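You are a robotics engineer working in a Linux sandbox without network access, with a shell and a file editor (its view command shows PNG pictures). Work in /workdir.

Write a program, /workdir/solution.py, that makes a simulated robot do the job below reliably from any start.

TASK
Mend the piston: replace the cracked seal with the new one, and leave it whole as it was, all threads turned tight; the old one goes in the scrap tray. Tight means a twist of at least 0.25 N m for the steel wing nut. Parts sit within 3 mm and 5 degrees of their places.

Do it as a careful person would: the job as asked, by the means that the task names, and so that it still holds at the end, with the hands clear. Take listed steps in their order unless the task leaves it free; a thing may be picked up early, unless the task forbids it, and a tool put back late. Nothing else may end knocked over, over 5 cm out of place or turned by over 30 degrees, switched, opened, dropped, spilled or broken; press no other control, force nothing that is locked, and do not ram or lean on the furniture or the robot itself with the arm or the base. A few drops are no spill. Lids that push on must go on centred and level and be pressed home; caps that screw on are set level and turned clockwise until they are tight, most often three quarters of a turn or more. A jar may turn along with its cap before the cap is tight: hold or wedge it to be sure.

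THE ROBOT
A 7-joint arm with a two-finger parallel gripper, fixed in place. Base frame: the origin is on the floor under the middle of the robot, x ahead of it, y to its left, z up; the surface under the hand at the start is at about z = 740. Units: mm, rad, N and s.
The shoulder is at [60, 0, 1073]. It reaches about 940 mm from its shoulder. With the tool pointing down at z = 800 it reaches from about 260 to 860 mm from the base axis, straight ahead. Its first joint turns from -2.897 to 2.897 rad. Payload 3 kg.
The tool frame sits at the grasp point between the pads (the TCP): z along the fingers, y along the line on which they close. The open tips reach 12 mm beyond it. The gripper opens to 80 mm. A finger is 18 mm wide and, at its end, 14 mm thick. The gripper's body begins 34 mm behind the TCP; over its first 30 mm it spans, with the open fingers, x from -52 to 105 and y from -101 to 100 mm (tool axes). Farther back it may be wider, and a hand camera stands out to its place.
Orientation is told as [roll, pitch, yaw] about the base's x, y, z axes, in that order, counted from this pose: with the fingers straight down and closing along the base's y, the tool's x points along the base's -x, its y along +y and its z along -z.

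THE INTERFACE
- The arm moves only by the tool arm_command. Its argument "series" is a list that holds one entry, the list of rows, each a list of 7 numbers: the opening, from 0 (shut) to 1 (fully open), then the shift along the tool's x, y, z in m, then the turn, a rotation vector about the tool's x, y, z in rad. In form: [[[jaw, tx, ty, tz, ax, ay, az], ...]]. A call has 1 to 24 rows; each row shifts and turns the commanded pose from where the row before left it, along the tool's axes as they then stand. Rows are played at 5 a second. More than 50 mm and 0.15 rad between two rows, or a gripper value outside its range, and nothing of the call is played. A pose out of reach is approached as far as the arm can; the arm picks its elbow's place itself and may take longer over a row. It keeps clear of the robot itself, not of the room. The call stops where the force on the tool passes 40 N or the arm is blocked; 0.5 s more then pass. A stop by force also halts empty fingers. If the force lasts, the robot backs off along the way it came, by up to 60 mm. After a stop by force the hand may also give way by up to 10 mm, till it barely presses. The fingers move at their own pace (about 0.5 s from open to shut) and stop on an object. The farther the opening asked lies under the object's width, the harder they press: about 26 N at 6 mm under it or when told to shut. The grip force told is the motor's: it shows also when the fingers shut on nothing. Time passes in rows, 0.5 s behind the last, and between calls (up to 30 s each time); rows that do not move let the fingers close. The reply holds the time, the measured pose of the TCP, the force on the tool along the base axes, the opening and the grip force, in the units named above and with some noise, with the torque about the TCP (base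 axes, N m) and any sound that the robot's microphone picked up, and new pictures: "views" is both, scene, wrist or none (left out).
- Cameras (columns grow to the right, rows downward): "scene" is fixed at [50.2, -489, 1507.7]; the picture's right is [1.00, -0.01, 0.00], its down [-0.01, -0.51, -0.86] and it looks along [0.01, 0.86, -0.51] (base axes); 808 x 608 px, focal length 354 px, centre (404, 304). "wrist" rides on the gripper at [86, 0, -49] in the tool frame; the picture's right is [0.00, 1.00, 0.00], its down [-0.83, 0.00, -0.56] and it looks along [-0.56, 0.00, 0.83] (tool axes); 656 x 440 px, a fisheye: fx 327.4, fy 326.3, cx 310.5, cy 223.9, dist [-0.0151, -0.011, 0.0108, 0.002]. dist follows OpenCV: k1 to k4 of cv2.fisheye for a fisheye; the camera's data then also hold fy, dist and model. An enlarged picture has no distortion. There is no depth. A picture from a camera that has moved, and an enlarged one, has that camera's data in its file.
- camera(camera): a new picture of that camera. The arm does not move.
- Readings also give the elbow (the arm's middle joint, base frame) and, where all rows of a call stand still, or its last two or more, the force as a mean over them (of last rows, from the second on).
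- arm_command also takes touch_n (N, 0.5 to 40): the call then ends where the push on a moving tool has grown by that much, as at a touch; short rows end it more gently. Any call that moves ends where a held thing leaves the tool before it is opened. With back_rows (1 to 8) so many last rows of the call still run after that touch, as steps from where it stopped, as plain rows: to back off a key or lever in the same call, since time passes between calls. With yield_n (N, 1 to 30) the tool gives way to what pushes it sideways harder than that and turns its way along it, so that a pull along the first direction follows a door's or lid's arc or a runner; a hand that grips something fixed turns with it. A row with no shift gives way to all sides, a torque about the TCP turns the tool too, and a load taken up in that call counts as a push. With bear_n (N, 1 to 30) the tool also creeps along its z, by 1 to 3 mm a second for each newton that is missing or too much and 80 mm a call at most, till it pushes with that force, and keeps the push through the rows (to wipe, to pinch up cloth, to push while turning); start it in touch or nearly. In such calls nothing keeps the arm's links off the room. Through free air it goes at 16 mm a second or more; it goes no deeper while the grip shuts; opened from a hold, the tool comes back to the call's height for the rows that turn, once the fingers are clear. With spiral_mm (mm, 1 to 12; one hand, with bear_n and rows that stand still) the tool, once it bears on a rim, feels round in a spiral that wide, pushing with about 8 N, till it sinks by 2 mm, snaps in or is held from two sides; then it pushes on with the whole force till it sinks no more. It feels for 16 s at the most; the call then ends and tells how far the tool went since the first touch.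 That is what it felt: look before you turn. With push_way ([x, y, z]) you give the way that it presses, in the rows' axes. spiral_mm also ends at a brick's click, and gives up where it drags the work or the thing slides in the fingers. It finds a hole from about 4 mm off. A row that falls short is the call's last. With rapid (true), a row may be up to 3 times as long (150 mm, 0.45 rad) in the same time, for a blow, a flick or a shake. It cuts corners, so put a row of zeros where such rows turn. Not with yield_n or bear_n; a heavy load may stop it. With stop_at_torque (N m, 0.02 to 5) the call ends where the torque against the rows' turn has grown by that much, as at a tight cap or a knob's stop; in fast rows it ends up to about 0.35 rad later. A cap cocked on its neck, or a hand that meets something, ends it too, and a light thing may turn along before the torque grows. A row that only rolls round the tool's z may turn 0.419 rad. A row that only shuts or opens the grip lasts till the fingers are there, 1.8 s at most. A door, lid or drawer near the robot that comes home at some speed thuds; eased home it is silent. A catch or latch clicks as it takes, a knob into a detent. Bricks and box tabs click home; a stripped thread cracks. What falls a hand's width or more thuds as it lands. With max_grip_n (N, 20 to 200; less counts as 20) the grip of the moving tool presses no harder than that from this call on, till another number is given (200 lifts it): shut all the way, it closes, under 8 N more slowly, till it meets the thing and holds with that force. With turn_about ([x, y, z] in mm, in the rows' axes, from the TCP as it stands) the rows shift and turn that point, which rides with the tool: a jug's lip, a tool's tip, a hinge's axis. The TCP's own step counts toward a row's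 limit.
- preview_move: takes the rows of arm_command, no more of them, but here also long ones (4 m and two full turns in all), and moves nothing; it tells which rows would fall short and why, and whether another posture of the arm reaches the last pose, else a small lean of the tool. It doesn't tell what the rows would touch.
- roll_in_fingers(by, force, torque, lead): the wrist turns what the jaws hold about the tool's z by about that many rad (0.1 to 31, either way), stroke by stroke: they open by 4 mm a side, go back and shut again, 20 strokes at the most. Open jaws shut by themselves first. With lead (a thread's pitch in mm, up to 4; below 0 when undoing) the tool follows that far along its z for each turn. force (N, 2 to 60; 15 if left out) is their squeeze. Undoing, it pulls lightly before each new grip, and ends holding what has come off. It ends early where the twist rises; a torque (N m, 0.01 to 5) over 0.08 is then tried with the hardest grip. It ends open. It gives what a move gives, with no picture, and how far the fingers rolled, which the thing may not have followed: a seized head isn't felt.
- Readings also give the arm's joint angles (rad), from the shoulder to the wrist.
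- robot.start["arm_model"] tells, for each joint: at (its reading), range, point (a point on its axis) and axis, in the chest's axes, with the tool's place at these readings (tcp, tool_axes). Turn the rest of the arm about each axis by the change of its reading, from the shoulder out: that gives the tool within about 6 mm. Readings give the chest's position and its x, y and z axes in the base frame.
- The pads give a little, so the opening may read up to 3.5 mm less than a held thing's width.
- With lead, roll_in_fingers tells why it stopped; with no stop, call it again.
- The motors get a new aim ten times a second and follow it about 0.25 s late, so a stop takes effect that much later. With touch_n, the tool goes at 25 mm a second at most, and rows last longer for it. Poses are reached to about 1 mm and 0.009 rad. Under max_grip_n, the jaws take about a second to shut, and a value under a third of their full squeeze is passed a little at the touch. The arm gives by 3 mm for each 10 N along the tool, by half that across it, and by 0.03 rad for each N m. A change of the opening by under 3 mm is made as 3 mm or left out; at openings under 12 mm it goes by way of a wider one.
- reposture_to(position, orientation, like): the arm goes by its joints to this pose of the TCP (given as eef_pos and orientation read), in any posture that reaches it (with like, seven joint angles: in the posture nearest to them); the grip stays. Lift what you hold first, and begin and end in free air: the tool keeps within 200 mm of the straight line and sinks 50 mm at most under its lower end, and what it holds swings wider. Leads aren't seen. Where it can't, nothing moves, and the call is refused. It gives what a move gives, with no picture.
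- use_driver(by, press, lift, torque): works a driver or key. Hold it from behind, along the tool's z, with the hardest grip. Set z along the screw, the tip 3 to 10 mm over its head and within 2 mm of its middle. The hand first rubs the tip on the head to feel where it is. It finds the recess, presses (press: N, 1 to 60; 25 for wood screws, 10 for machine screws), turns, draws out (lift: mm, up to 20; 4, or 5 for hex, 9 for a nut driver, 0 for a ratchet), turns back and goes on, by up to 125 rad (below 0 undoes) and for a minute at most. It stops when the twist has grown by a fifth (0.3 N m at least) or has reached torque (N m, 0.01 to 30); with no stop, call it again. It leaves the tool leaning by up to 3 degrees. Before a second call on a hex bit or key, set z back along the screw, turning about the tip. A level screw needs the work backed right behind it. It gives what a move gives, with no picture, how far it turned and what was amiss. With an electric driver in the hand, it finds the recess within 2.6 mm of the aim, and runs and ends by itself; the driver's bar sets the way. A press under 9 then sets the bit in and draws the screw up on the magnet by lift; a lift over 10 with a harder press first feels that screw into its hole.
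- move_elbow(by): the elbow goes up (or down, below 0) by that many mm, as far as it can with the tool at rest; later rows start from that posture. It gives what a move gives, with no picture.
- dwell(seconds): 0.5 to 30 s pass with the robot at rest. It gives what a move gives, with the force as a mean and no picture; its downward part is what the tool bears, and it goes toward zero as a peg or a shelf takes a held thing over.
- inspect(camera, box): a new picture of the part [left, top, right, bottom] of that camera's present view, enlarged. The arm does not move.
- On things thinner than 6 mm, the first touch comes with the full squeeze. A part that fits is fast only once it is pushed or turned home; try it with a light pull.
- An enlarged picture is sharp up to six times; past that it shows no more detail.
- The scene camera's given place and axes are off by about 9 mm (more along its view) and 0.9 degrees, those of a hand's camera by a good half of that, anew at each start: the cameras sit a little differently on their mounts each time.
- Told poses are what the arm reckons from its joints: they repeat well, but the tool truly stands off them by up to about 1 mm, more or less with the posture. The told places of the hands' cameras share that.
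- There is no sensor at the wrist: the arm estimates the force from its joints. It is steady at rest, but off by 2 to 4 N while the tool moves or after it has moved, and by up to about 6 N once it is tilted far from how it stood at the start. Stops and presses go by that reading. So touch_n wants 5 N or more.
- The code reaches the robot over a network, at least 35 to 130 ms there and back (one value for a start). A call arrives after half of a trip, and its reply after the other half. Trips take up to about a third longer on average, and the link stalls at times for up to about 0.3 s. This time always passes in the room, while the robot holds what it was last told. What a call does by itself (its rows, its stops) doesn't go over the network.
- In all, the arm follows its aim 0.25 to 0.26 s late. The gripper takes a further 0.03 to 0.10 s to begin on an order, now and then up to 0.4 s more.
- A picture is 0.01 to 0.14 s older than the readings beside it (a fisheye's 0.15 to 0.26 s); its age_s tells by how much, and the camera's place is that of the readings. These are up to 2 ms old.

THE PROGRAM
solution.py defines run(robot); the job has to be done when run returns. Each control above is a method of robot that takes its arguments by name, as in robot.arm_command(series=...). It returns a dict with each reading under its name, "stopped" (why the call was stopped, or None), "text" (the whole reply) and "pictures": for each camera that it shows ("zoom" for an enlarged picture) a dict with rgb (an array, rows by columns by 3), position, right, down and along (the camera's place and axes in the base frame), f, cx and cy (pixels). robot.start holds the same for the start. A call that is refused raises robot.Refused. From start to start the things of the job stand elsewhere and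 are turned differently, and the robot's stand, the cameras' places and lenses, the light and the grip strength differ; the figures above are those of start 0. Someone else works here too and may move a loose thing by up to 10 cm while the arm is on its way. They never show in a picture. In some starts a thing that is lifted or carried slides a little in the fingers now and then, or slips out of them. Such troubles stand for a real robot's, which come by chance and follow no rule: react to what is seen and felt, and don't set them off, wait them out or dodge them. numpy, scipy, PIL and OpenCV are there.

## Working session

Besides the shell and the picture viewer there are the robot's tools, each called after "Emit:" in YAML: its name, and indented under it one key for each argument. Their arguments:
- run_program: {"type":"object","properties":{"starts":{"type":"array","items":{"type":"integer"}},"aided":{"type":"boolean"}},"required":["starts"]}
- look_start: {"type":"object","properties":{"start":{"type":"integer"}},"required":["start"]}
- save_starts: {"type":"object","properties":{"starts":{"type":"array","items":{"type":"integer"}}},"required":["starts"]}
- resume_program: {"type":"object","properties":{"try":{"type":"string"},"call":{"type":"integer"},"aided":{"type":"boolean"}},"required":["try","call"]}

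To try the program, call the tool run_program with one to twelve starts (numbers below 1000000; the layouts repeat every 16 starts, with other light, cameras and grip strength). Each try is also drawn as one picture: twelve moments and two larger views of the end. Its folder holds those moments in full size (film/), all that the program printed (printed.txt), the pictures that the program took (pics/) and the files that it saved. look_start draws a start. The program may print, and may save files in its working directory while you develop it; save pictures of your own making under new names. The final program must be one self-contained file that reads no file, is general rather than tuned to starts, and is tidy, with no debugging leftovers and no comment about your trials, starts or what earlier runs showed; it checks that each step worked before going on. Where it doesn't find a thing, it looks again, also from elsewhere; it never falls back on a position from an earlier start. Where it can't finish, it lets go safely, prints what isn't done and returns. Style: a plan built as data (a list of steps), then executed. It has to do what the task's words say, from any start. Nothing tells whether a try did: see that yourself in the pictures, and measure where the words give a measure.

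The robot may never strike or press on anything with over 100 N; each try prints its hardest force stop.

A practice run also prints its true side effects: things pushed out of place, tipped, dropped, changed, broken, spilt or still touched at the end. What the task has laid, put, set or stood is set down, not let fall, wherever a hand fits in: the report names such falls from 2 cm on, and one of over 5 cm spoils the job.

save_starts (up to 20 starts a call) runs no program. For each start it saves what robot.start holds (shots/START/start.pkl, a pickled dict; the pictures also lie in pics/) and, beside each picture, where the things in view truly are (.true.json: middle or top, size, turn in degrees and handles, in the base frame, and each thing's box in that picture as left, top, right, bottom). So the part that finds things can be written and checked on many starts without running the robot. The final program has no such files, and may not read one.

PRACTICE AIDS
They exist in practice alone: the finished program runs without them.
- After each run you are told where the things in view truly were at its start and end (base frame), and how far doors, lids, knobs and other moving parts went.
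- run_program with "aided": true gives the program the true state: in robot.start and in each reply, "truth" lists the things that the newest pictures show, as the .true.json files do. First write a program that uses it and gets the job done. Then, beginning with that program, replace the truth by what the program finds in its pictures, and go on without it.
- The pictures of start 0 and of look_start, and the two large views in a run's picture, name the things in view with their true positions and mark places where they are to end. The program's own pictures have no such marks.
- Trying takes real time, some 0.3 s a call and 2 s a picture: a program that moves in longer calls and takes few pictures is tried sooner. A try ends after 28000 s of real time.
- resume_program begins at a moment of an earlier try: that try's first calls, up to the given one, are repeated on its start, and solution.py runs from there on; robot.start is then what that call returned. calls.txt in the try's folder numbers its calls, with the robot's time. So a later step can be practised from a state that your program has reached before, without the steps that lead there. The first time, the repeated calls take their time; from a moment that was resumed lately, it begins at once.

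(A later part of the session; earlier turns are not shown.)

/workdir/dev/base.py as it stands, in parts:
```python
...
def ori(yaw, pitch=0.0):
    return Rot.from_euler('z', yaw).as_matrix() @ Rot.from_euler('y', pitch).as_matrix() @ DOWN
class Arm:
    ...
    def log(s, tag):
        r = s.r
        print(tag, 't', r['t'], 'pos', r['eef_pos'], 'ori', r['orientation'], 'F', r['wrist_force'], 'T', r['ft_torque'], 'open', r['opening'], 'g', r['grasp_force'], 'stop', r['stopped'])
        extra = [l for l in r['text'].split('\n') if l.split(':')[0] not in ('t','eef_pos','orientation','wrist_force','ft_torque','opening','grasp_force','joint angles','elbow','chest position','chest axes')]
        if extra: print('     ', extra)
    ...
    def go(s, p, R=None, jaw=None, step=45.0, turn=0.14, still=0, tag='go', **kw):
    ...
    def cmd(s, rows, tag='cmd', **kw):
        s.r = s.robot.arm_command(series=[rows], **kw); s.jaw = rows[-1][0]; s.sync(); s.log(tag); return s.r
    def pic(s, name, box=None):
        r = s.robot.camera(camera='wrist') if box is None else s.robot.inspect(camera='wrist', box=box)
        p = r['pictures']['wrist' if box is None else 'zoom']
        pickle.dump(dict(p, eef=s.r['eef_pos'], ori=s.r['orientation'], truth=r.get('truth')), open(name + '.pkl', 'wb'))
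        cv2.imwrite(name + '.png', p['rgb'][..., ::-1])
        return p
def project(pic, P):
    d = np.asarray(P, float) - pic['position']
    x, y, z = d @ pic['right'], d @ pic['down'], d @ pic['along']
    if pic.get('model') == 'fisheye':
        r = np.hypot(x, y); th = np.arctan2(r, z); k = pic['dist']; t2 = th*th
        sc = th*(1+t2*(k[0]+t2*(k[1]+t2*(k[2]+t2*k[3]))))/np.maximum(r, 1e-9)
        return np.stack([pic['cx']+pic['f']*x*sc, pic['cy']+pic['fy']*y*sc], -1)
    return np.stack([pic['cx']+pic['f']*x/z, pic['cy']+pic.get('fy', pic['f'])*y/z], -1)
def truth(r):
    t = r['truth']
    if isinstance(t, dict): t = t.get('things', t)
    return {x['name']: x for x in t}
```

```bash
cd /workdir; ls -R runs; head -c 1500 runs/002_start2/printed.txt; cat runs/002_start2/calls.txt | cut -c1-200
```

```text
runs:
002_start2

runs/002_start2:
calls.txt
card.pkl
card.png
cardz.pkl
cardz.png
film
film.png
pics
printed.txt
side.pkl
side.png
solution.py
top.pkl
top.png
topz.pkl
topz.png

runs/002_start2/film:
00_0s.png
01_0s.png
02_0s.png
03_6s.png
04_6s.png
05_6s.png
06_6s.png
07_6s.png
08_6s.png
09_8s.png
10_8s.png
11_8s.png

runs/002_start2/pics:
000_scene.json
000_scene.png
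000_wrist.json
000_wrist.png
002_wrist.json
002_wrist.png
003_zoom.json
003_zoom.png
005_wrist.json
005_wrist.png
006_zoom.json
006_zoom.png
010_wrist.json
010_wrist.png
[{'name': 'backing plate', 'centre': [693.0, 269.0, 813.0], 'size': [52.0, 49.0, 6.0], 'yaw': -45.0, 'tilt': 0, 'foot_top_z': [810.0, 816.0]}, {'name': 'new seal', 'centre': [650.0, 134.0, 749.0], 'size': [57.0, 57.0, 19.0], 'yaw': -143.0, 'tilt': 0, 'foot_top_z': [740.0, 759.0]}, {'name': 'brass follower', 'centre': [693.0, 269.0, 835.0], 'size': [46.0, 43.0, 30.0], 'yaw': -45.0, 'tilt': 0, 'foot_top_z': [820.0, 850.0]}, {'name': 'steel wing nut', 'centre': [693.0, 269.0, 864.0], 'size': [50.0, 22.0, 28.0], 'yaw': -45.0, 'tilt': 0, 'foot_top_z': [850.0, 878.0]}, {'name': 'cracked seal', 'centre': [693.0, 269.0, 825.0], 'size': [57.0, 57.0, 19.0], 'yaw': -45.0, 'tilt': 0, 'foot_top_z': [816.0, 835.0]}, {'name': 'scrap tray', 'top': [523.0, 453.0, 744.0], 'size': [120.0, 100.0], 'yaw': -45.0}, {'name': 'scrap tray', 'centre': [523.0, 453.0, 754.0], 'size': [130.0, 110.0, 28.0], 'yaw': -45.0, 'tilt': 0, 'foot_top_z': [740.0, 768.0]}]
go t 2.0 pos [651.1, 226.1, 1019.3] ori [-0.002, -0.445, 0.789] F [-1.4, 1.0, -1.1] T [-0.13, -0.29, -0.04] open 80.0 g 0.1 stop None
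      ["joints allow a turn about the tool's z of: [2.967, -2.967]"]
{'position': array([ 581.8,  156.5, 1026.7]), 'right': array([-0.7065,  0.7077, -0.0023]), 'down': array([0.3545, 0.3567, 0.8644]), 'along': array([ 0.6126,  0.6099, -0.5028]), 'f': 534.7, 'cx': 326.7, 'cy': 318.8, 'age_s': 0.157, 'rgb': (656, 656, 3)}
go t 4.1 pos [692.2, 269.8, 930.3] ori [0.002, -0.002, 0.78] F [-1.0, 1.4, 0.5] T [-0.08, -0.12, 01 2.0 s arm_command
2 2.1 s camera
3 2.3 s inspect
4 4.1 s arm_command
5 4.2 s camera
6 4.4 s inspect
7 6.2 s arm_command
8 7.5 s arm_command
9 7.7 s camera
```

View /workdir/runs/002_start2/cardz.png

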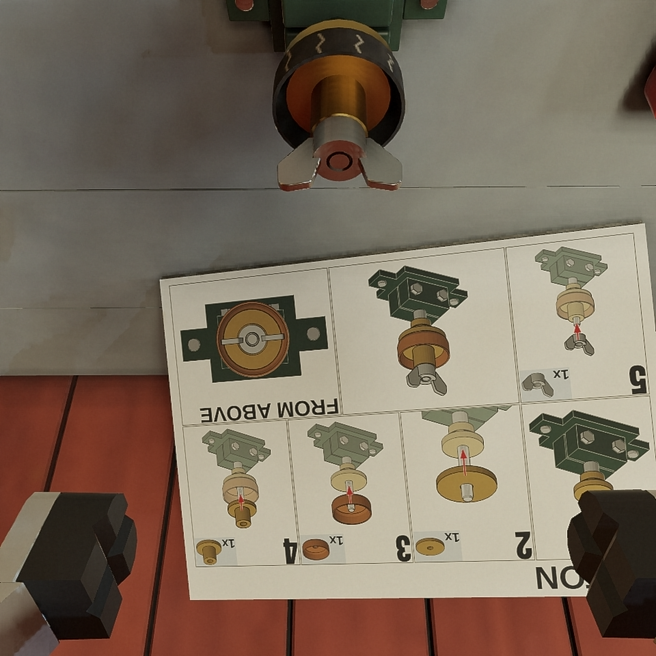

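View /workdir/runs/002_start2/topz.png

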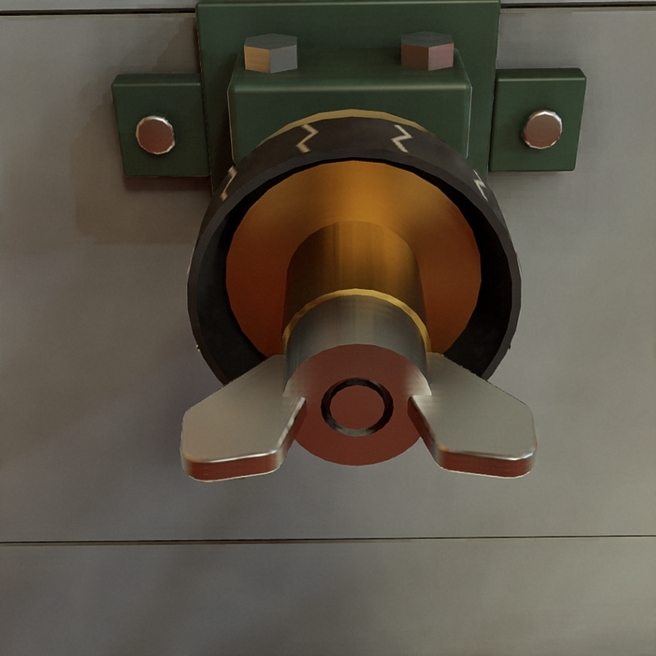

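View /workdir/runs/002_start2/side.png

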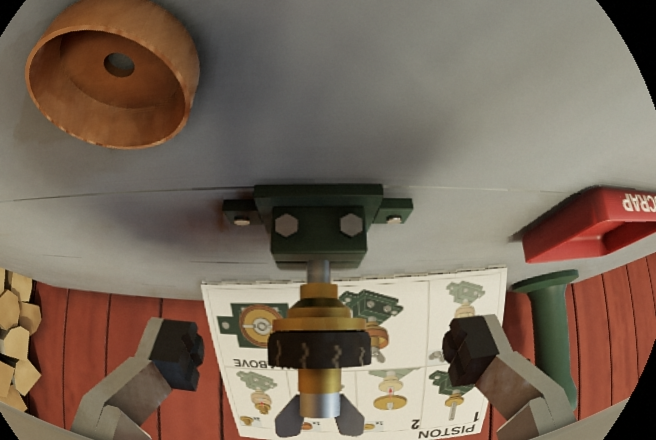

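```bash
cd /workdir; cat > dev/e2.py <<'EOF'
def run(robot):
    a = Arm(robot)
    T = truth(robot.start)
    P = np.array(T['steel wing nut']['centre']); S = np.array(T['new seal']['centre'])
    yaw = np.radians(T['steel wing nut']['yaw'] + 90)
    def nut():
        r = robot.camera(camera='scene'); t = truth(r)
        print('   NUT', t.get('steel wing nut'))
    y0 = yaw - np.pi/2
    a.go([*P[:2], 930], ori(y0))
    a.go([*P[:2], 864], ori(y0), step=15, still=2)
    a.pic('open'); a.pic('openz', [150, 200, 470, 440])
    a.cmd([[0,0,0,0,0,0,0]]*3, 'shut')
    a.pic('shut'); a.pic('shutz', [210, 240, 410, 440])
    z = 864
    for k in range(8):
        a.cmd([[0,0,0,0,0,0,-np.pi/16]]*16 + [[0,0,0,0,0,0,0]]*3, 'turn%d' % k)
        nut()
        a.cmd([[1,0,0,0,0,0,0]]*2, 'open')
        a.cmd([[1,0,0,0,0,0,np.pi/8]]*8, 'back')
        z += 0.75
        a.go([*P[:2], z], ori(y0), still=2)
        a.cmd([[0,0,0,0,0,0,0]]*3, 'shut')
EOF
sed -i 's/y0 = yaw - np.pi\/2/y0 = yaw/' dev/e2.py
sed -i "s/    a.go(\[\*P\[:2\], 930\], ori(y0))/    y0 = yaw - np.pi; a.go([*P[:2], 1000], ori(yaw-1.6)); a.go([*P[:2], 930], ori(y0))/" dev/e2.py
cat dev/base.py dev/e2.py > solution.py; sed -n 8,12p dev/e2.py
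```

```text
        print('   NUT', t.get('steel wing nut'))
    y0 = yaw
    y0 = yaw - np.pi; a.go([*P[:2], 1000], ori(yaw-1.6)); a.go([*P[:2], 930], ori(y0))
    a.go([*P[:2], 864], ori(y0), step=15, still=2)
    a.pic('open'); a.pic('openz', [150, 200, 470, 440])
```

Emit:
run_program:
  starts: [2]
  aided: true

```text
start 2: the program ran to its end; ended at 97 s after 56 calls; force stops 0; side effects: none; picture: runs/003_start2/film.png
truly, at the start (base frame, mm): backing plate middle [693.0, 269.0, 813.0], turned -45.0 degrees; new seal middle [650.0, 134.0, 749.0], turned -143.0 degrees; brass follower middle [693.0, 269.0, 835.0], turned -45.0 degrees; steel wing nut middle [693.0, 269.0, 864.0], turned -45.0 degrees; cracked seal middle [693.0, 269.0, 825.0], turned -45.0 degrees; scrap tray top [523.0, 453.0, 744.0], turned -45.0 degrees; scrap tray middle [523.0, 453.0, 754.0], turned -45.0 degrees
truly, at the end (base frame, mm): backing plate middle [693.0, 269.0, 813.0], turned -45.0 degrees; new seal middle [650.0, 134.0, 749.0], turned -143.0 degrees; brass follower middle [693.0, 269.0, 835.0], turned -45.0 degrees; steel wing nut middle [693.0, 269.0, 864.0], turned -45.0 degrees; cracked seal middle [693.0, 269.0, 825.0], turned -45.0 degrees; scrap tray top [523.0, 453.0, 744.0], turned -45.0 degrees; scrap tray middle [523.0, 453.0, 754.0], turned -45.0 degrees; leaflet middle [873.0, 534.0, 873.0], turned -34.0 degrees
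.0, 864.0], 'size': [50.0, 22.0, 28.0], 'yaw': -45.0, 'tilt': 0, 'foot_top_z': [850.0, 878.0]}
open t 81.5 pos [689.1, 270.5, 906.2] ori [0.002, 0.0, 0.857] F [1.2, 1.5, -0.6] T [-0.03, 0.11, 0.05] open 80.0 g 0.0 stop None
      ['mean force: [1.14, 1.52, -0.64]', "joints allow a turn about the tool's z of: [3.142, -2.618]"]
back t 83.8 pos [689.2, 270.7, 906.1] ori [-0.002, 0.003, -2.293] F [-1.3, -0.2, -1.1] T [-0.02, -0.34, 0.0] open 80.0 g 0.0 stop None
      ["joints allow a turn about the tool's z of: [0.0, -5.76]"]
go t 84.7 pos [689.7, 270.5, 904.5] ori [-0.004, 0.003, -2.283] F [-1.8, 0.7, -1.5] T [-0.16, -0.32, -0.05] open 80.0 g 0.1 stop None
      ['out of reach, approached as far as the arm can: row 1 (row 1: joint 7 at its end (1 is at the shoulder); short by 35.0 mm and 0.07 rad)', "joints allow a turn about the tool's z of: [0.0, -5.76]"]
shut t 86.3 pos [689.7, 270.3, 904.4] ori [-0.004, 0.003, -2.283] F [-1.8, 0.6, -1.3] T [-0.15, -0.32, -0.06] open 0.0 g 19.6 stop None
      ['mean force: [-1.82, 0.66, -1.3]', "joints allow a turn about the tool's z of: [0.0, -5.76]"]
turn7 t 90.7 pos [689.4, 270.3, 904.7] ori [0.002, -0.002, 0.852] F [-1.4, 2.6, -2.5] T [-0.2, -0.17, -0.05] open 0.0 g 20.1 stop None
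      ['mean force: [-1.31, 2.38, -2.66]', "joints allow a turn about the tool's z of: [3.142, -2.618]"]
   NUT {'name': 'steel wing nut', 'centre': [693.0, 269.0, 864.0], 'size': [50.0, 22.0, 28.0], 'yaw': -45.0, 'tilt': 0, 'foot_top_z': [850.0, 878.0]}
open t 92.3 pos [689.4, 270.3, 904.7] ori [0.002, -0.002, 0.852] F [-1.4, 2.5, -2.5] T [-0.2, -0.17, -0.06] open 79.6 g 0.0 stop None
      ['mean force: [-1.39, 2.52, -2.53]', "joints allow a turn about the tool's z of: [3.142, -2.618]"]
back t 94.8 pos [689.3, 270.6, 904.0] ori [0.002, 0.004, -2.292] F [0.4, 2.1, -0.7] T [-0.08, 0.01, 0.01] open 79.6 g 0.1 stop None
      ["joints allow a turn about the tool's z of: [0.0, -5.76]"]
go t 95.6 pos [689.2, 270.7, 903.0] ori [0.0, 0.003, -2.286] F [1.3, 2.0, -0.2] T [-0.14, 0.13, -0.03] open 79.6 g 0.1 stop None
      ['out of reach, approached as far as the arm can: row 1 (row 1: joint 7 at its end (1 is at the shoulder); short by 33.0 mm and 0.07 rad)', "joints allow a turn about the tool's z of: [0.0, -5.585]"]
shut t 97.2 pos [689.4, 270.6, 903.0] ori [0.0, 0.003, -2.286] F [1.4, 2.0, -0.4] T [-0.15, 0.12, -0.05] open 0.0 g 14.8 stop None
      ['mean force: [1.47, 2.01, -0.42]', "joints allow a turn about the tool's z of: [0.0, -5.585]"]
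```

```bash
cd /workdir; sed -i "s/    y0 = yaw - np.pi; a.go(\[\*P\[:2\], 1000\], ori(yaw-1.6)); a.go/    y0 = yaw - np.pi\/2; a.go/" dev/e2.py
sed -i "s/'chest position','chest axes')\]/'chest position','chest axes', \"joints allow a turn about the tool's z of\")]/" dev/base.py
cat dev/base.py dev/e2.py > solution.py; sed -n 8,12p dev/e2.py
```

```text
        print('   NUT', t.get('steel wing nut'))
    y0 = yaw
    y0 = yaw - np.pi/2; a.go([*P[:2], 930], ori(y0))
    a.go([*P[:2], 864], ori(y0), step=15, still=2)
    a.pic('open'); a.pic('openz', [150, 200, 470, 440])
```

Emit:
run_program:
  starts: [2]
  aided: true

```text
start 2: the program ran to its end; ended at 99 s after 55 calls; force stops 0; side effects: piston nut is still touched; picture: runs/004_start2/film.png
truly, at the start (base frame, mm): backing plate middle [693.0, 269.0, 813.0], turned -45.0 degrees; new seal middle [650.0, 134.0, 749.0], turned -143.0 degrees; brass follower middle [693.0, 269.0, 835.0], turned -45.0 degrees; steel wing nut middle [693.0, 269.0, 864.0], turned -45.0 degrees; cracked seal middle [693.0, 269.0, 825.0], turned -45.0 degrees; scrap tray top [523.0, 453.0, 744.0], turned -45.0 degrees; scrap tray middle [523.0, 453.0, 754.0], turned -45.0 degrees
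truly, at the end (base frame, mm): backing plate middle [693.0, 269.0, 813.0], turned -45.0 degrees; new seal middle [650.0, 134.0, 749.0], turned -143.0 degrees; brass follower middle [693.0, 269.0, 835.0], turned -45.0 degrees; steel wing nut middle [693.0, 269.0, 870.0], turned -48.0 degrees; cracked seal middle [693.0, 269.0, 825.0], turned -45.0 degrees; scrap tray top [523.0, 453.0, 744.0], turned -45.0 degrees; scrap tray middle [523.0, 453.0, 754.0], turned -45.0 degrees; leaflet middle [873.0, 534.0, 873.0], turned -34.0 degrees
one
      ['mean force: [0.08, 1.9, -2.13]']
back t 72.5 pos [693.0, 269.0, 867.7] ori [0.004, 0.0, -0.789] F [0.1, 0.5, -0.9] T [-0.13, 0.01, 0.0] open 79.6 g 0.1 stop None
go t 73.8 pos [693.3, 269.3, 868.8] ori [-0.005, 0.0, -0.777] F [-0.2, -0.3, -1.0] T [-0.02, -0.06, -0.07] open 79.6 g 0.2 stop None
      ['mean force: [-0.22, -0.28, -1.03]']
shut t 75.4 pos [692.8, 268.8, 868.8] ori [-0.007, 0.0, -0.777] F [-2.4, -1.1, -0.6] T [-0.09, -0.03, -0.07] open 21.3 g 27.0 stop None
      ['mean force: [-1.74, -0.86, -0.71]']
turn6 t 79.8 pos [693.3, 268.5, 869.3] ori [0.005, 0.005, 2.36] F [-2.7, -0.6, 1.5] T [-0.05, 0.01, 0.0] open 21.3 g 27.5 stop None
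      ['mean force: [-2.68, -0.51, 1.51]']
   NUT {'name': 'steel wing nut', 'centre': [693.0, 269.0, 869.0], 'size': [50.0, 22.0, 28.0], 'yaw': 133.0, 'tilt': 0, 'foot_top_z': [855.0, 884.0]}
open t 82.0 pos [693.2, 268.6, 869.2] ori [0.004, 0.005, 2.36] F [0.7, 1.9, -1.5] T [-0.07, 0.01, -0.01] open 79.6 g 0.1 stop None
      ['mean force: [0.68, 1.82, -1.45]']
back t 84.2 pos [693.6, 268.9, 869.2] ori [-0.007, -0.005, -0.787] F [-0.5, 0.6, 0.1] T [-0.09, -0.17, -0.07] open 79.6 g 0.0 stop None
go t 85.5 pos [692.3, 269.2, 868.3] ori [0.002, 0.003, -0.78] F [-0.4, 0.7, 0.0] T [-0.07, -0.17, -0.08] open 79.6 g 0.0 stop None
      ['mean force: [-0.59, 0.61, -0.23]']
shut t 87.1 pos [692.3, 269.2, 868.4] ori [0.002, 0.003, -0.78] F [-0.9, 0.4, 0.1] T [-0.08, -0.14, -0.07] open 21.3 g 27.1 stop None
      ['mean force: [-0.77, 0.48, 0.17]']
turn7 t 91.6 pos [693.3, 268.0, 869.1] ori [0.0, -0.002, 2.368] F [2.8, -2.3, 1.8] T [-0.23, -0.12, -0.06] open 21.3 g 26.5 stop None
      ['mean force: [2.44, -2.05, 1.82]']
   NUT {'name': 'steel wing nut', 'centre': [693.0, 269.0, 870.0], 'size': [50.0, 22.0, 28.0], 'yaw': -48.0, 'tilt': 0, 'foot_top_z': [856.0, 884.0]}
open t 93.6 pos [693.1, 268.4, 869.2] ori [0.0, -0.004, 2.365] F [-0.7, 1.7, 0.6] T [-0.21, -0.15, -0.01] open 79.8 g 0.0 stop None
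      ['mean force: [-0.52, 1.5, 0.54]']
back t 95.8 pos [692.5, 269.2, 868.7] ori [0.003, 0.002, -0.785] F [-1.4, 1.8, -0.7] T [-0.14, -0.28, -0.09] open 79.8 g 0.0 stop None
go t 97.0 pos [693.3, 268.4, 869.7] ori [0.004, 0.0, -0.775] F [-1.1, 1.6, -1.3] T [-0.14, -0.21, -0.09] open 79.8 g 0.0 stop None
      ['mean force: [-1.08, 1.66, -1.22]']
shut t 98.7 pos [693.0, 268.2, 869.7] ori [0.002, 0.0, -0.775] F [-2.2, 0.7, -1.0] T [-0.15, -0.21, -0.08] open 21.3 g 26.9 stop None
      ['mean force: [-1.82, 1.12, -1.02]']
```

```bash
cd /workdir; cut -c1-210 runs/004_start2/printed.txt | grep -v "mean force" | grep -E "^(shut|turn|   NUT|go)" | head -60
```

```text
go t 2.6 pos [693.5, 268.3, 929.1] ori [0.002, 0.0, -0.787] F [0.2, 1.0, -0.2] T [-0.08, -0.08, -0.07] open 80.0 g 0.1 stop None
go t 4.6 pos [691.8, 269.6, 864.7] ori [0.002, 0.0, -0.787] F [-0.7, 1.9, 0.7] T [-0.14, -0.11, 0.01] open 80.0 g 0.2 stop None
shut t 6.6 pos [691.9, 269.6, 864.9] ori [0.002, -0.002, -0.787] F [-0.5, 2.0, 0.7] T [-0.14, -0.11, 0.02] open 21.3 g 27.0 stop None
turn0 t 11.4 pos [694.2, 267.6, 865.7] ori [0.002, 0.005, 2.36] F [3.9, -2.2, -1.1] T [-0.19, 0.05, -0.13] open 21.3 g 27.0 stop None
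   NUT {'name': 'steel wing nut', 'centre': [693.0, 269.0, 865.0], 'size': [50.0, 22.0, 28.0], 'yaw': 135.0, 'tilt': 0, 'foot_top_z': [851.0, 879.0]}
go t 16.9 pos [692.6, 269.5, 864.1] ori [-0.007, 0.002, -0.777] F [-0.5, 0.9, 1.3] T [-0.14, -0.06, 0.03] open 80.0 g 0.0 stop None
shut t 18.5 pos [692.4, 269.2, 864.2] ori [-0.007, 0.002, -0.777] F [-1.1, 0.0, 1.4] T [-0.19, 0.01, 0.08] open 21.5 g 27.0 stop None
turn1 t 23.0 pos [693.4, 268.0, 864.9] ori [0.003, 0.002, 2.374] F [1.1, -1.3, -0.3] T [-0.18, -0.38, -0.12] open 21.5 g 27.4 stop None
   NUT {'name': 'steel wing nut', 'centre': [693.0, 269.0, 866.0], 'size': [50.0, 22.0, 28.0], 'yaw': -45.0, 'tilt': 0, 'foot_top_z': [851.0, 880.0]}
go t 28.5 pos [693.4, 268.5, 864.9] ori [-0.002, 0.001, -0.78] F [-1.1, 1.6, 0.4] T [-0.15, -0.19, -0.03] open 80.0 g 0.1 stop None
shut t 30.1 pos [693.2, 268.3, 864.9] ori [-0.003, 0.001, -0.78] F [-3.6, 0.1, 1.3] T [-0.17, -0.18, -0.04] open 21.5 g 27.0 stop None
turn2 t 34.5 pos [692.8, 268.7, 865.5] ori [0.002, 0.007, 2.36] F [0.7, -0.3, 3.6] T [0.03, 0.13, 0.0] open 21.5 g 27.2 stop None
   NUT {'name': 'steel wing nut', 'centre': [693.0, 269.0, 866.0], 'size': [50.0, 22.0, 28.0], 'yaw': 134.0, 'tilt': 0, 'foot_top_z': [852.0, 881.0]}
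go t 39.6 pos [693.3, 268.5, 866.2] ori [-0.002, 0.002, -0.778] F [-1.2, 0.7, -0.6] T [-0.07, -0.16, 0.02] open 80.0 g 0.0 stop None
shut t 41.3 pos [693.0, 268.5, 866.2] ori [0.0, 0.002, -0.778] F [-1.4, 0.1, -0.7] T [-0.05, -0.2, 0.01] open 21.3 g 26.8 stop None
turn3 t 45.7 pos [692.9, 268.7, 866.8] ori [0.002, 0.002, 2.37] F [0.1, -0.6, 1.7] T [-0.03, -0.11, -0.04] open 21.3 g 27.1 stop None
   NUT {'name': 'steel wing nut', 'centre': [693.0, 269.0, 867.0], 'size': [50.0, 22.0, 28.0], 'yaw': -45.0, 'tilt': 0, 'foot_top_z': [853.0, 881.0]}
go t 50.9 pos [693.1, 269.0, 867.0] ori [0.0, 0.0, -0.775] F [-0.9, 1.4, -0.1] T [-0.01, -0.02, -0.1] open 80.0 g 0.2 stop None
shut t 52.5 pos [692.8, 268.7, 866.9] ori [0.0, 0.0, -0.775] F [-2.5, 0.4, -0.2] T [-0.07, -0.03, -0.1] open 21.3 g 27.1 stop None
turn4 t 56.9 pos [693.3, 268.4, 867.7] ori [0.002, 0.0, 2.369] F [-1.7, 0.8, -1.1] T [-0.06, -0.28, 0.07] open 21.3 g 26.7 stop None
   NUT {'name': 'steel wing nut', 'centre': [693.0, 269.0, 868.0], 'size': [50.0, 22.0, 28.0], 'yaw': 135.0, 'tilt': 0, 'foot_top_z': [854.0, 882.0]}
go t 62.2 pos [693.7, 269.5, 868.1] ori [-0.002, -0.005, -0.784] F [-1.6, 0.2, 0.3] T [-0.03, -0.26, 0.11] open 79.6 g 0.1 stop None
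shut t 63.8 pos [693.1, 268.7, 868.0] ori [-0.003, -0.005, -0.784] F [-3.6, -1.9, 1.2] T [-0.03, -0.14, 0.02] open 21.3 g 27.0 stop None
turn5 t 68.2 pos [693.2, 268.7, 868.7] ori [0.004, 0.0, 2.354] F [-2.9, -0.5, 1.0] T [-0.26, -0.15, 0.01] open 21.3 g 26.7 stop None
   NUT {'name': 'steel wing nut', 'centre': [693.0, 269.0, 869.0], 'size': [50.0, 22.0, 28.0], 'yaw': -46.0, 'tilt': 0, 'foot_top_z': [854.0, 883.0]}
go t 73.8 pos [693.3, 269.3, 868.8] ori [-0.005, 0.0, -0.777] F [-0.2, -0.3, -1.0] T [-0.02, -0.06, -0.07] open 79.6 g 0.2 stop None
shut t 75.4 pos [692.8, 268.8, 868.8] ori [-0.007, 0.0, -0.777] F [-2.4, -1.1, -0.6] T [-0.09, -0.03, -0.07] open 21.3 g 27.0 stop None
turn6 t 79.8 pos [693.3, 268.5, 869.3] ori [0.005, 0.005, 2.36] F [-2.7, -0.6, 1.5] T [-0.05, 0.01, 0.0] open 21.3 g 27.5 stop None
   NUT {'name': 'steel wing nut', 'centre': [693.0, 269.0, 869.0], 'size': [50.0, 22.0, 28.0], 'yaw': 133.0, 'tilt': 0, 'foot_top_z': [855.0, 884.0]}
go t 85.5 pos [692.3, 269.2, 868.3] ori [0.002, 0.003, -0.78] F [-0.4, 0.7, 0.0] T [-0.07, -0.17, -0.08] open 79.6 g 0.0 stop None
shut t 87.1 pos [692.3, 269.2, 868.4] ori [0.002, 0.003, -0.78] F [-0.9, 0.4, 0.1] T [-0.08, -0.14, -0.07] open 21.3 g 27.1 stop None
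turn7 t 91.6 pos [693.3, 268.0, 869.1] ori [0.0, -0.002, 2.368] F [2.8, -2.3, 1.8] T [-0.23, -0.12, -0.06] open 21.3 g 26.5 stop None
   NUT {'name': 'steel wing nut', 'centre': [693.0, 269.0, 870.0], 'size': [50.0, 22.0, 28.0], 'yaw': -48.0, 'tilt': 0, 'foot_top_z': [856.0, 884.0]}
go t 97.0 pos [693.3, 268.4, 869.7] ori [0.004, 0.0, -0.775] F [-1.1, 1.6, -1.3] T [-0.14, -0.21, -0.09] open 79.8 g 0.0 stop None
shut t 98.7 pos [693.0, 268.2, 869.7] ori [0.002, 0.0, -0.775] F [-2.2, 0.7, -1.0] T [-0.15, -0.21, -0.08] open 21.3 g 26.9 stop None
```

```bash
cd /workdir/runs/004_start2; python3 -c "
import cv2,numpy as np
a=cv2.imread('openz.png');b=cv2.imread('shutz.png');print(a.shape,b.shape)
cv2.imwrite('/tmp/v.png',np.hstack([a,b]))"; tail -3 calls.txt
```

```text
(656, 656, 3) (656, 656, 3)
53 95.8 s arm_command
54 97.0 s arm_command
55 98.7 s arm_command
```

View /tmp/v.png

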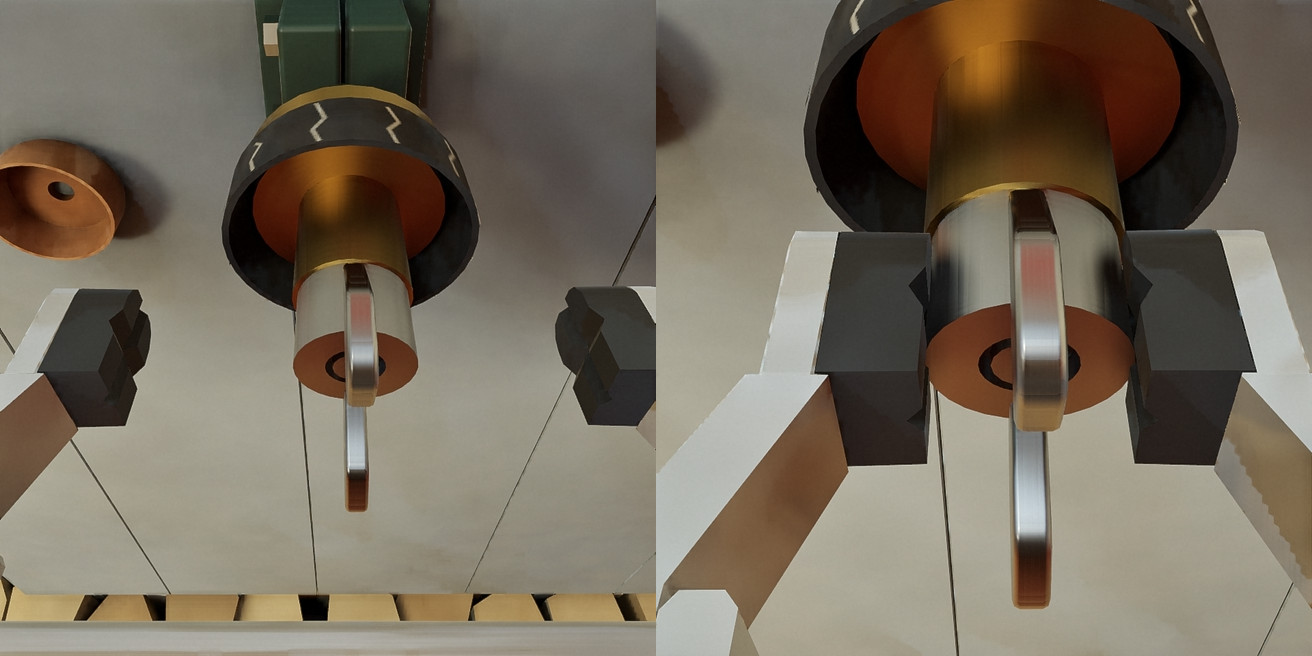

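```bash
cd /workdir; cat > dev/e3.py <<'EOF'
def run(robot):
    a = Arm(robot); a.jaw = 0
    P = np.array([693., 269, 864]); S = np.array([650., 134, 749]); yaw = np.pi/4; y0 = -np.pi/4
    def tr(*names):
        r = robot.camera(camera='scene'); t = truth(r)
        for n in names: print('   TRUE', t.get(n))
    def zoom(name, X, half):
        c = project(a.pic(name), X); c = np.clip(c, half, [656-half, 440-half])
        a.pic(name + 'z', [int(c[0]-half), int(c[1]-half), int(c[0]+half), int(c[1]+half)])
    z = 870
    for k in range(8, 26):
        a.cmd([[0,0,0,0,0,0,-np.pi/8]]*8 + [[0,0,0,0,0,0,0]]*2, 'turn%d' % k)
        z += 0.75
        if k >= 12:
            a.cmd([[0,0,0,-0.002,0,0,0]]*2 + [[0,0,0,0,0,0,0]]*2, 'pull')
            tr('steel wing nut')
            if a.r['wrist_force'][2] > -5: break
            a.cmd([[0,0,0,0.002,0,0,0]]*2, 'unpull')
        a.cmd([[1,0,0,0,0,0,0]]*2 + [[1,0,0,0,0,0,np.pi/8]]*8, 'back')
        a.go([*P[:2], z], ori(y0))
        a.cmd([[0,0,0,0,0,0,0]]*1, 'shut')
    a.go([*P[:2], z+20], step=10); zoom('nuthand', a.p, 100)
    tr('steel wing nut')
    u = np.array([np.cos(yaw), np.sin(yaw), 0]); v = np.array([-u[1], u[0], 0])
    N = P - 150*u + 60*v; F = P - 150*u - 30*v
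    a.go([*N[:2], z+20], ori(yaw))
    a.go([*N[:2], 765]); a.go([*N[:2], 745], step=3, touch_n=6)
    a.cmd([[0.6,0,0,0,0,0,0]], 'open')
    a.go([*N[:2], 800]); zoom('nuttable', [*N[:2], 754], 70); tr('steel wing nut')
    a.go([*N[:2], 900]); a.go([*P[:2], 900]); zoom('follrod', [*P[:2], 845], 90)
    a.go([*P[:2], 849], step=15); a.cmd([[0,0,0,0,0,0,0]]*2, 'shut'); zoom('follgrip', a.p, 100)
    a.go([*P[:2], 910], step=8); zoom('follhand', a.p - [0,0,15], 100); tr('brass follower', 'cracked seal')
    a.go([*F[:2], 910]); a.go([*F[:2], 780]); a.go([*F[:2], 760], step=3, touch_n=6)
    a.cmd([[0.7,0,0,0,0,0,0]], 'open')
    a.go([*F[:2], 810]); zoom('folltable', [*F[:2], 754], 80); tr('brass follower')
    a.go([*F[:2], 900], jaw=1); a.go([*P[:2], 900]); zoom('sealrod', [*P[:2], 840], 90)
EOF
cat dev/base.py dev/e3.py > solution.py
```

```text
(no output)
```

Emit:
resume_program:
  try: "004_start2"
  call: 55
  aided: true

```text
start 2: the program ran to its end; ended at 164 s after 55 calls; force stops 1, the hardest at 40 N; side effects: none; picture: runs/005_start2/film.png
truly, at the start (base frame, mm): backing plate middle [693.0, 269.0, 813.0], turned -45.0 degrees; new seal middle [650.0, 134.0, 749.0], turned -143.0 degrees; brass follower middle [693.0, 269.0, 835.0], turned -45.0 degrees; steel wing nut middle [693.0, 269.0, 864.0], turned -45.0 degrees; cracked seal middle [693.0, 269.0, 825.0], turned -45.0 degrees; scrap tray top [523.0, 453.0, 744.0], turned -45.0 degrees; scrap tray middle [523.0, 453.0, 754.0], turned -45.0 degrees
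truly, at the end (base frame, mm): backing plate middle [692.0, 269.0, 813.0], turned -45.0 degrees; new seal middle [655.0, 133.0, 749.0], turned -143.0 degrees; brass follower middle [607.0, 141.0, 764.0], turned -48.0 degrees; steel wing nut middle [545.0, 205.0, 754.0], turned 33.0 degrees; cracked seal middle [692.0, 269.0, 825.0], turned -45.0 degrees; scrap tray top [523.0, 453.0, 744.0], turned -45.0 degrees; scrap tray middle [523.0, 453.0, 754.0], turned -45.0 degrees; leaflet middle [873.0, 534.0, 873.0], turned -34.0 degrees
3] T [-0.08, -0.27, 0.02] open 23.8 g 27.1 stop None
      ['mean force: [-0.74, 0.2, 0.36]']
go t 153.8 pos [693.0, 268.0, 909.6] ori [0.002, 0.0, 0.785] F [0.5, 0.9, -2.2] T [-0.07, -0.03, -0.05] open 23.8 g 26.5 stop None
   TRUE {'name': 'brass follower', 'centre': [693.0, 268.0, 895.0], 'size': [46.0, 43.0, 30.0], 'yaw': -45.0, 'tilt': 0, 'foot_top_z': [880.0, 910.0]}
   TRUE {'name': 'cracked seal', 'centre': [692.0, 269.0, 825.0], 'size': [57.0, 57.0, 19.0], 'yaw': -45.0, 'tilt': 0, 'foot_top_z': [816.0, 835.0]}
go t 155.9 pos [608.1, 142.0, 910.1] ori [0.002, 0.0, 0.785] F [0.0, 3.1, -2.6] T [-0.35, -0.01, -0.03] open 23.8 g 26.3 stop None
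go t 157.4 pos [607.8, 141.1, 785.5] ori [0.005, 0.009, 0.786] F [1.5, 0.4, 2.5] T [-0.06, 0.05, -0.01] open 23.8 g 27.1 stop stopped in row 3: the force on the tool passed its limit at 40 N (the readings are from after the stop); the commanded pose is now the measured one
      ['stops so far: 1, the hardest at 40 N', 'stopped in row 3: the force on the tool passed its limit at 40 N (the readings are from after the stop); the commanded pose is now the measured one']
go t 158.6 pos [607.9, 141.1, 785.5] ori [0.005, 0.007, 0.786] F [0.2, 1.4, 2.5] T [-0.2, 0.0, 0.03] open 23.8 g 26.9 stop stopped in row 3: the force on the tool changed by as much as was asked; the commanded pose now lies on the row's line, as far along as the tool got
      ['stops so far: 1, the hardest at 40 N', "stopped in row 3: the force on the tool changed by as much as was asked; the commanded pose now lies on the row's line, as far along as the tool got"]
open t 159.7 pos [607.9, 141.1, 785.5] ori [0.005, 0.007, 0.786] F [1.1, 1.3, 0.8] T [-0.16, 0.02, 0.03] open 55.9 g 0.0 stop None
      ['mean force: [1.02, 1.35, 1.04]', 'stops so far: 1, the hardest at 40 N']
go t 160.5 pos [607.8, 140.9, 809.5] ori [0.005, 0.007, 0.786] F [0.9, 1.5, -0.6] T [-0.12, -0.02, -0.08] open 55.9 g 0.1 stop None
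      ['stops so far: 1, the hardest at 40 N']
   TRUE {'name': 'brass follower', 'centre': [607.0, 141.0, 764.0], 'size': [46.0, 43.0, 30.0], 'yaw': -48.0, 'tilt': 30, 'foot_top_z': [736.0, 793.0]}
go t 162.3 pos [608.0, 142.6, 900.1] ori [0.005, 0.007, 0.786] F [-0.4, 0.6, -2.2] T [0.11, -0.25, -0.06] open 79.8 g 0.1 stop None
      ['stops so far: 1, the hardest at 40 N']
go t 163.7 pos [694.3, 268.6, 900.9] ori [0.005, 0.01, 0.784] F [-0.6, 0.8, -0.7] T [-0.06, -0.22, -0.02] open 79.8 g 0.1 stop None
      ['stops so far: 1, the hardest at 40 N']
```

```bash
cd /workdir/runs/005_start2; grep -v "mean force" printed.txt | cut -c1-170 | grep -E "^(turn|pull|   TRUE)" | head -30;  grep -v "mean force" printed.txt | cut -c1-170 | tail -32 | head -14; python3 -c "
import cv2,numpy as np
ims=[cv2.resize(cv2.imread(n+'z.png'),(480,480),interpolation=cv2.INTER_AREA) for n in ('nuthand','nuttable','follrod','follgrip','follhand','sealrod')]
cv2.imwrite('/tmp/v.png',np.vstack([np.hstack(ims[:3]),np.hstack(ims[3:])]))"
```

```text
turn8 t 101.3 pos [692.8, 268.7, 870.7] ori [0.002, 0.002, 2.367] F [-0.8, -0.4, 0.9] T [-0.02, -0.24, 0.0] open 21.3 g 27.0 stop None
turn9 t 109.1 pos [693.2, 268.6, 871.2] ori [0.007, -0.004, 2.369] F [-3.1, -3.5, 1.1] T [0.07, -0.13, -0.18] open 21.1 g 27.1 stop None
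turn10 t 117.3 pos [693.4, 268.0, 872.2] ori [0.0, 0.009, 2.369] F [2.3, -1.1, -1.1] T [-0.01, -0.09, -0.12] open 21.1 g 27.2 stop None
turn11 t 125.2 pos [693.1, 268.5, 872.9] ori [0.002, 0.006, 2.373] F [1.6, -3.1, 1.0] T [0.03, -0.11, -0.04] open 20.7 g 27.2 stop None
turn12 t 133.5 pos [692.5, 268.7, 873.1] ori [0.002, 0.007, 2.356] F [0.0, 1.7, -0.6] T [-0.23, -0.1, -0.09] open 20.7 g 27.0 stop None
pull t 134.9 pos [692.8, 269.0, 876.9] ori [0.002, 0.007, 2.355] F [-0.7, 1.3, -1.8] T [-0.24, -0.15, -0.19] open 20.7 g 27.3 stop None
   TRUE {'name': 'steel wing nut', 'centre': [693.0, 269.0, 877.0], 'size': [50.0, 22.0, 28.0], 'yaw': 123.0, 'tilt': 1, 'foot_top_z': [863.0, 892.0]}
   TRUE {'name': 'steel wing nut', 'centre': [692.0, 270.0, 894.0], 'size': [50.0, 22.0, 28.0], 'yaw': 123.0, 'tilt': 1, 'foot_top_z': [880.0, 909.0]}
   TRUE {'name': 'steel wing nut', 'centre': [545.0, 205.0, 754.0], 'size': [50.0, 22.0, 28.0], 'yaw': 33.0, 'tilt': 0, 'foot_top_z': [740.0, 768.0]}
   TRUE {'name': 'brass follower', 'centre': [693.0, 268.0, 895.0], 'size': [46.0, 43.0, 30.0], 'yaw': -45.0, 'tilt': 0, 'foot_top_z': [880.0, 910.0]}
   TRUE {'name': 'cracked seal', 'centre': [692.0, 269.0, 825.0], 'size': [57.0, 57.0, 19.0], 'yaw': -45.0, 'tilt': 0, 'foot_top_z': [816.0, 835.0]}
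   TRUE {'name': 'brass follower', 'centre': [607.0, 141.0, 764.0], 'size': [46.0, 43.0, 30.0], 'yaw': -48.0, 'tilt': 30, 'foot_top_z': [736.0, 793.0]}
turn12 t 133.5 pos [692.5, 268.7, 873.1] ori [0.002, 0.007, 2.356] F [0.0, 1.7, -0.6] T [-0.23, -0.1, -0.09] open 20.7 g 27.0 stop None
pull t 134.9 pos [692.8, 269.0, 876.9] ori [0.002, 0.007, 2.355] F [-0.7, 1.3, -1.8] T [-0.24, -0.15, -0.19] open 20.7 g 27.3 stop None
   TRUE {'name': 'steel wing nut', 'centre': [693.0, 269.0, 877.0], 'size': [50.0, 22.0, 28.0], 'yaw': 123.0, 'tilt': 1, 'foot_top_z': [863.0, 892.0]}
go t 136.2 pos [692.4, 269.0, 893.4] ori [0.004, 0.007, 2.355] F [0.1, 0.8, -2.3] T [-0.09, -0.02, -0.01] open 20.7 g 26.9 stop None
   TRUE {'name': 'steel wing nut', 'centre': [692.0, 270.0, 894.0], 'size': [50.0, 22.0, 28.0], 'yaw': 123.0, 'tilt': 1, 'foot_top_z': [880.0, 909.0]}
go t 139.7 pos [544.7, 205.2, 894.1] ori [0.002, -0.002, 0.792] F [0.4, 2.7, -1.4] T [-0.19, -0.03, -0.02] open 20.7 g 26.7 stop None
go t 140.9 pos [545.0, 205.3, 765.8] ori [0.002, -0.002, 0.786] F [1.0, 1.2, 0.6] T [-0.17, -0.01, 0.0] open 20.7 g 27.3 stop None
go t 142.7 pos [544.4, 204.9, 753.9] ori [0.002, 0.0, 0.786] F [-1.0, 1.6, 2.7] T [-0.16, -0.1, -0.08] open 20.7 g 27.2 stop stopped in row 6: the force on the tool chang
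      ["stopped in row 6: the force on the tool changed by as much as was asked; the commanded pose now lies on the row's line, as far along as the tool got"]
open t 143.8 pos [544.4, 204.9, 753.8] ori [0.002, 0.0, 0.786] F [-0.6, 1.6, 1.5] T [-0.14, -0.11, -0.1] open 47.7 g 0.0 stop None
go t 144.8 pos [544.4, 204.9, 800.7] ori [0.0, -0.002, 0.786] F [-0.5, 1.1, -1.0] T [-0.08, -0.06, -0.01] open 47.7 g 0.0 stop None
   TRUE {'name': 'steel wing nut', 'centre': [545.0, 205.0, 754.0], 'size': [50.0, 22.0, 28.0], 'yaw': 33.0, 'tilt': 0, 'foot_top_z': [740.0, 768.0]}
go t 146.7 pos [545.6, 206.2, 900.0] ori [0.002, -0.002, 0.786] F [-0.4, 1.0, -1.0] T [-0.06, -0.11, -0.07] open 47.7 g 0.0 stop None
go t 148.1 pos [692.7, 269.6, 899.3] ori [0.002, 0.003, 0.785] F [-1.2, 1.3, 0.3] T [-0.15, -0.27, -0.08] open 47.7 g 0.1 stop None
```

View /tmp/v.png

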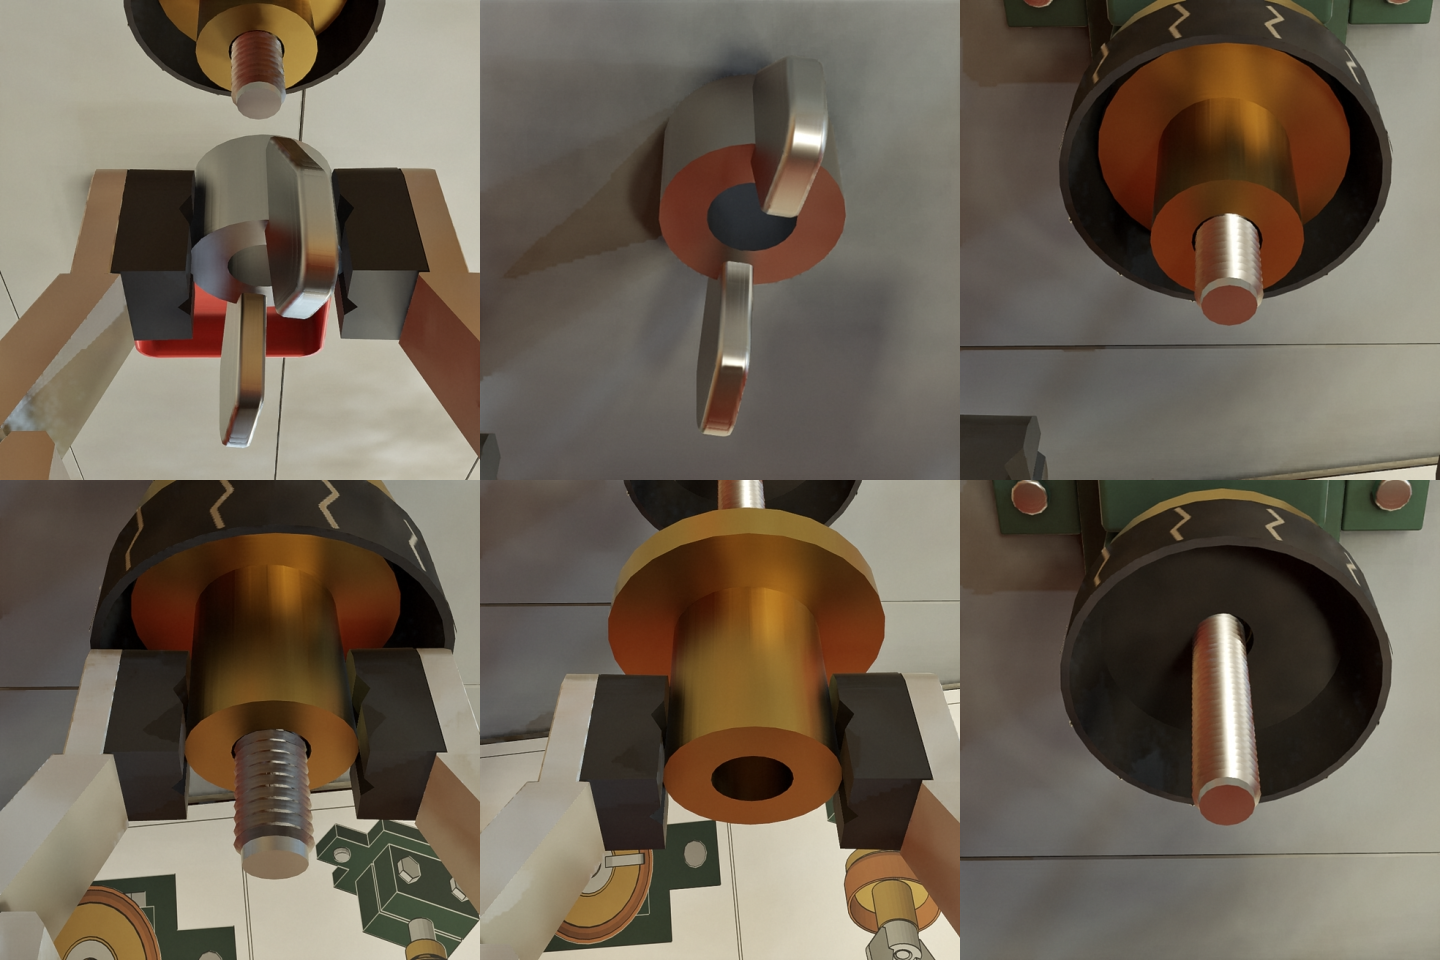

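```bash
cd /workdir; sed -n 70,84p runs/005_start2/calls.txt; python3 -c "
import pickle
for s in range(16):
    p=pickle.load(open(f'shots/{s}/start.pkl','rb'))['pictures']['wrist']; print(p['f'],p['fy'],p['cx'],p['cy'],p['dist'],p['rgb'].shape)
" | sort | uniq -c
```

```text
70 129.6 s arm_command
71 130.8 s arm_command
72 133.5 s arm_command
73 134.9 s arm_command
74 135.1 s camera
75 136.2 s arm_command
76 136.3 s camera
77 136.5 s inspect
78 136.6 s camera
79 139.7 s arm_command
80 140.9 s arm_command
81 142.7 s arm_command
82 143.8 s arm_command
83 144.8 s arm_command
84 145.0 s camera
     16 327.4 326.3 310.5 223.9 [-0.0151 -0.011   0.0108  0.002 ] (440, 656, 3)
```

```bash
cd /workdir; cat > dev/e4.py <<'EOF'
def run(robot):
    a = Arm(robot); a.jaw = 0
    P = np.array([693., 269, 864]); yaw = np.pi/4; y0 = -np.pi/4
    def tr(*names):
        r = robot.camera(camera='scene'); t = truth(r)
        for n in names: print('   TRUE', t.get(n))
    Z = [0,0,0,0,0,0,0]
    a.go([*P[:2], 893], ori(y0))
    for i in range(6): a.cmd([[0,0.0003,0,0,0,0,0]], 'x+.3')
    for i in range(6): a.cmd([[0,-0.0003,0,0,0,0,0]], 'x-.3')
    for i in range(3): a.cmd([Z], 'still')
    for i in range(3):
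        a.cmd([[0,0,0,-0.01,0,0,0]], 'up'); a.cmd([[0,0,0,0.01,0,0,0]], 'down')
    for i in range(3):
        a.cmd([[0,0,0,-0.002,0,0,0]]*5, 'upslow'); a.cmd([[0,0,0,0.002,0,0,0]]*5, 'downslow')
    a.go([*P[:2], 884], ori(y0), step=3)
    a.cmd([[0,0,0,0.001,0,0,0]]*20, 'touch', touch_n=6); tr('steel wing nut')
    a.cmd([Z]*5, 'bear', bear_n=4); tr('steel wing nut')
EOF
cat dev/base.py dev/e4.py > solution.py
```

```text
(no output)
```

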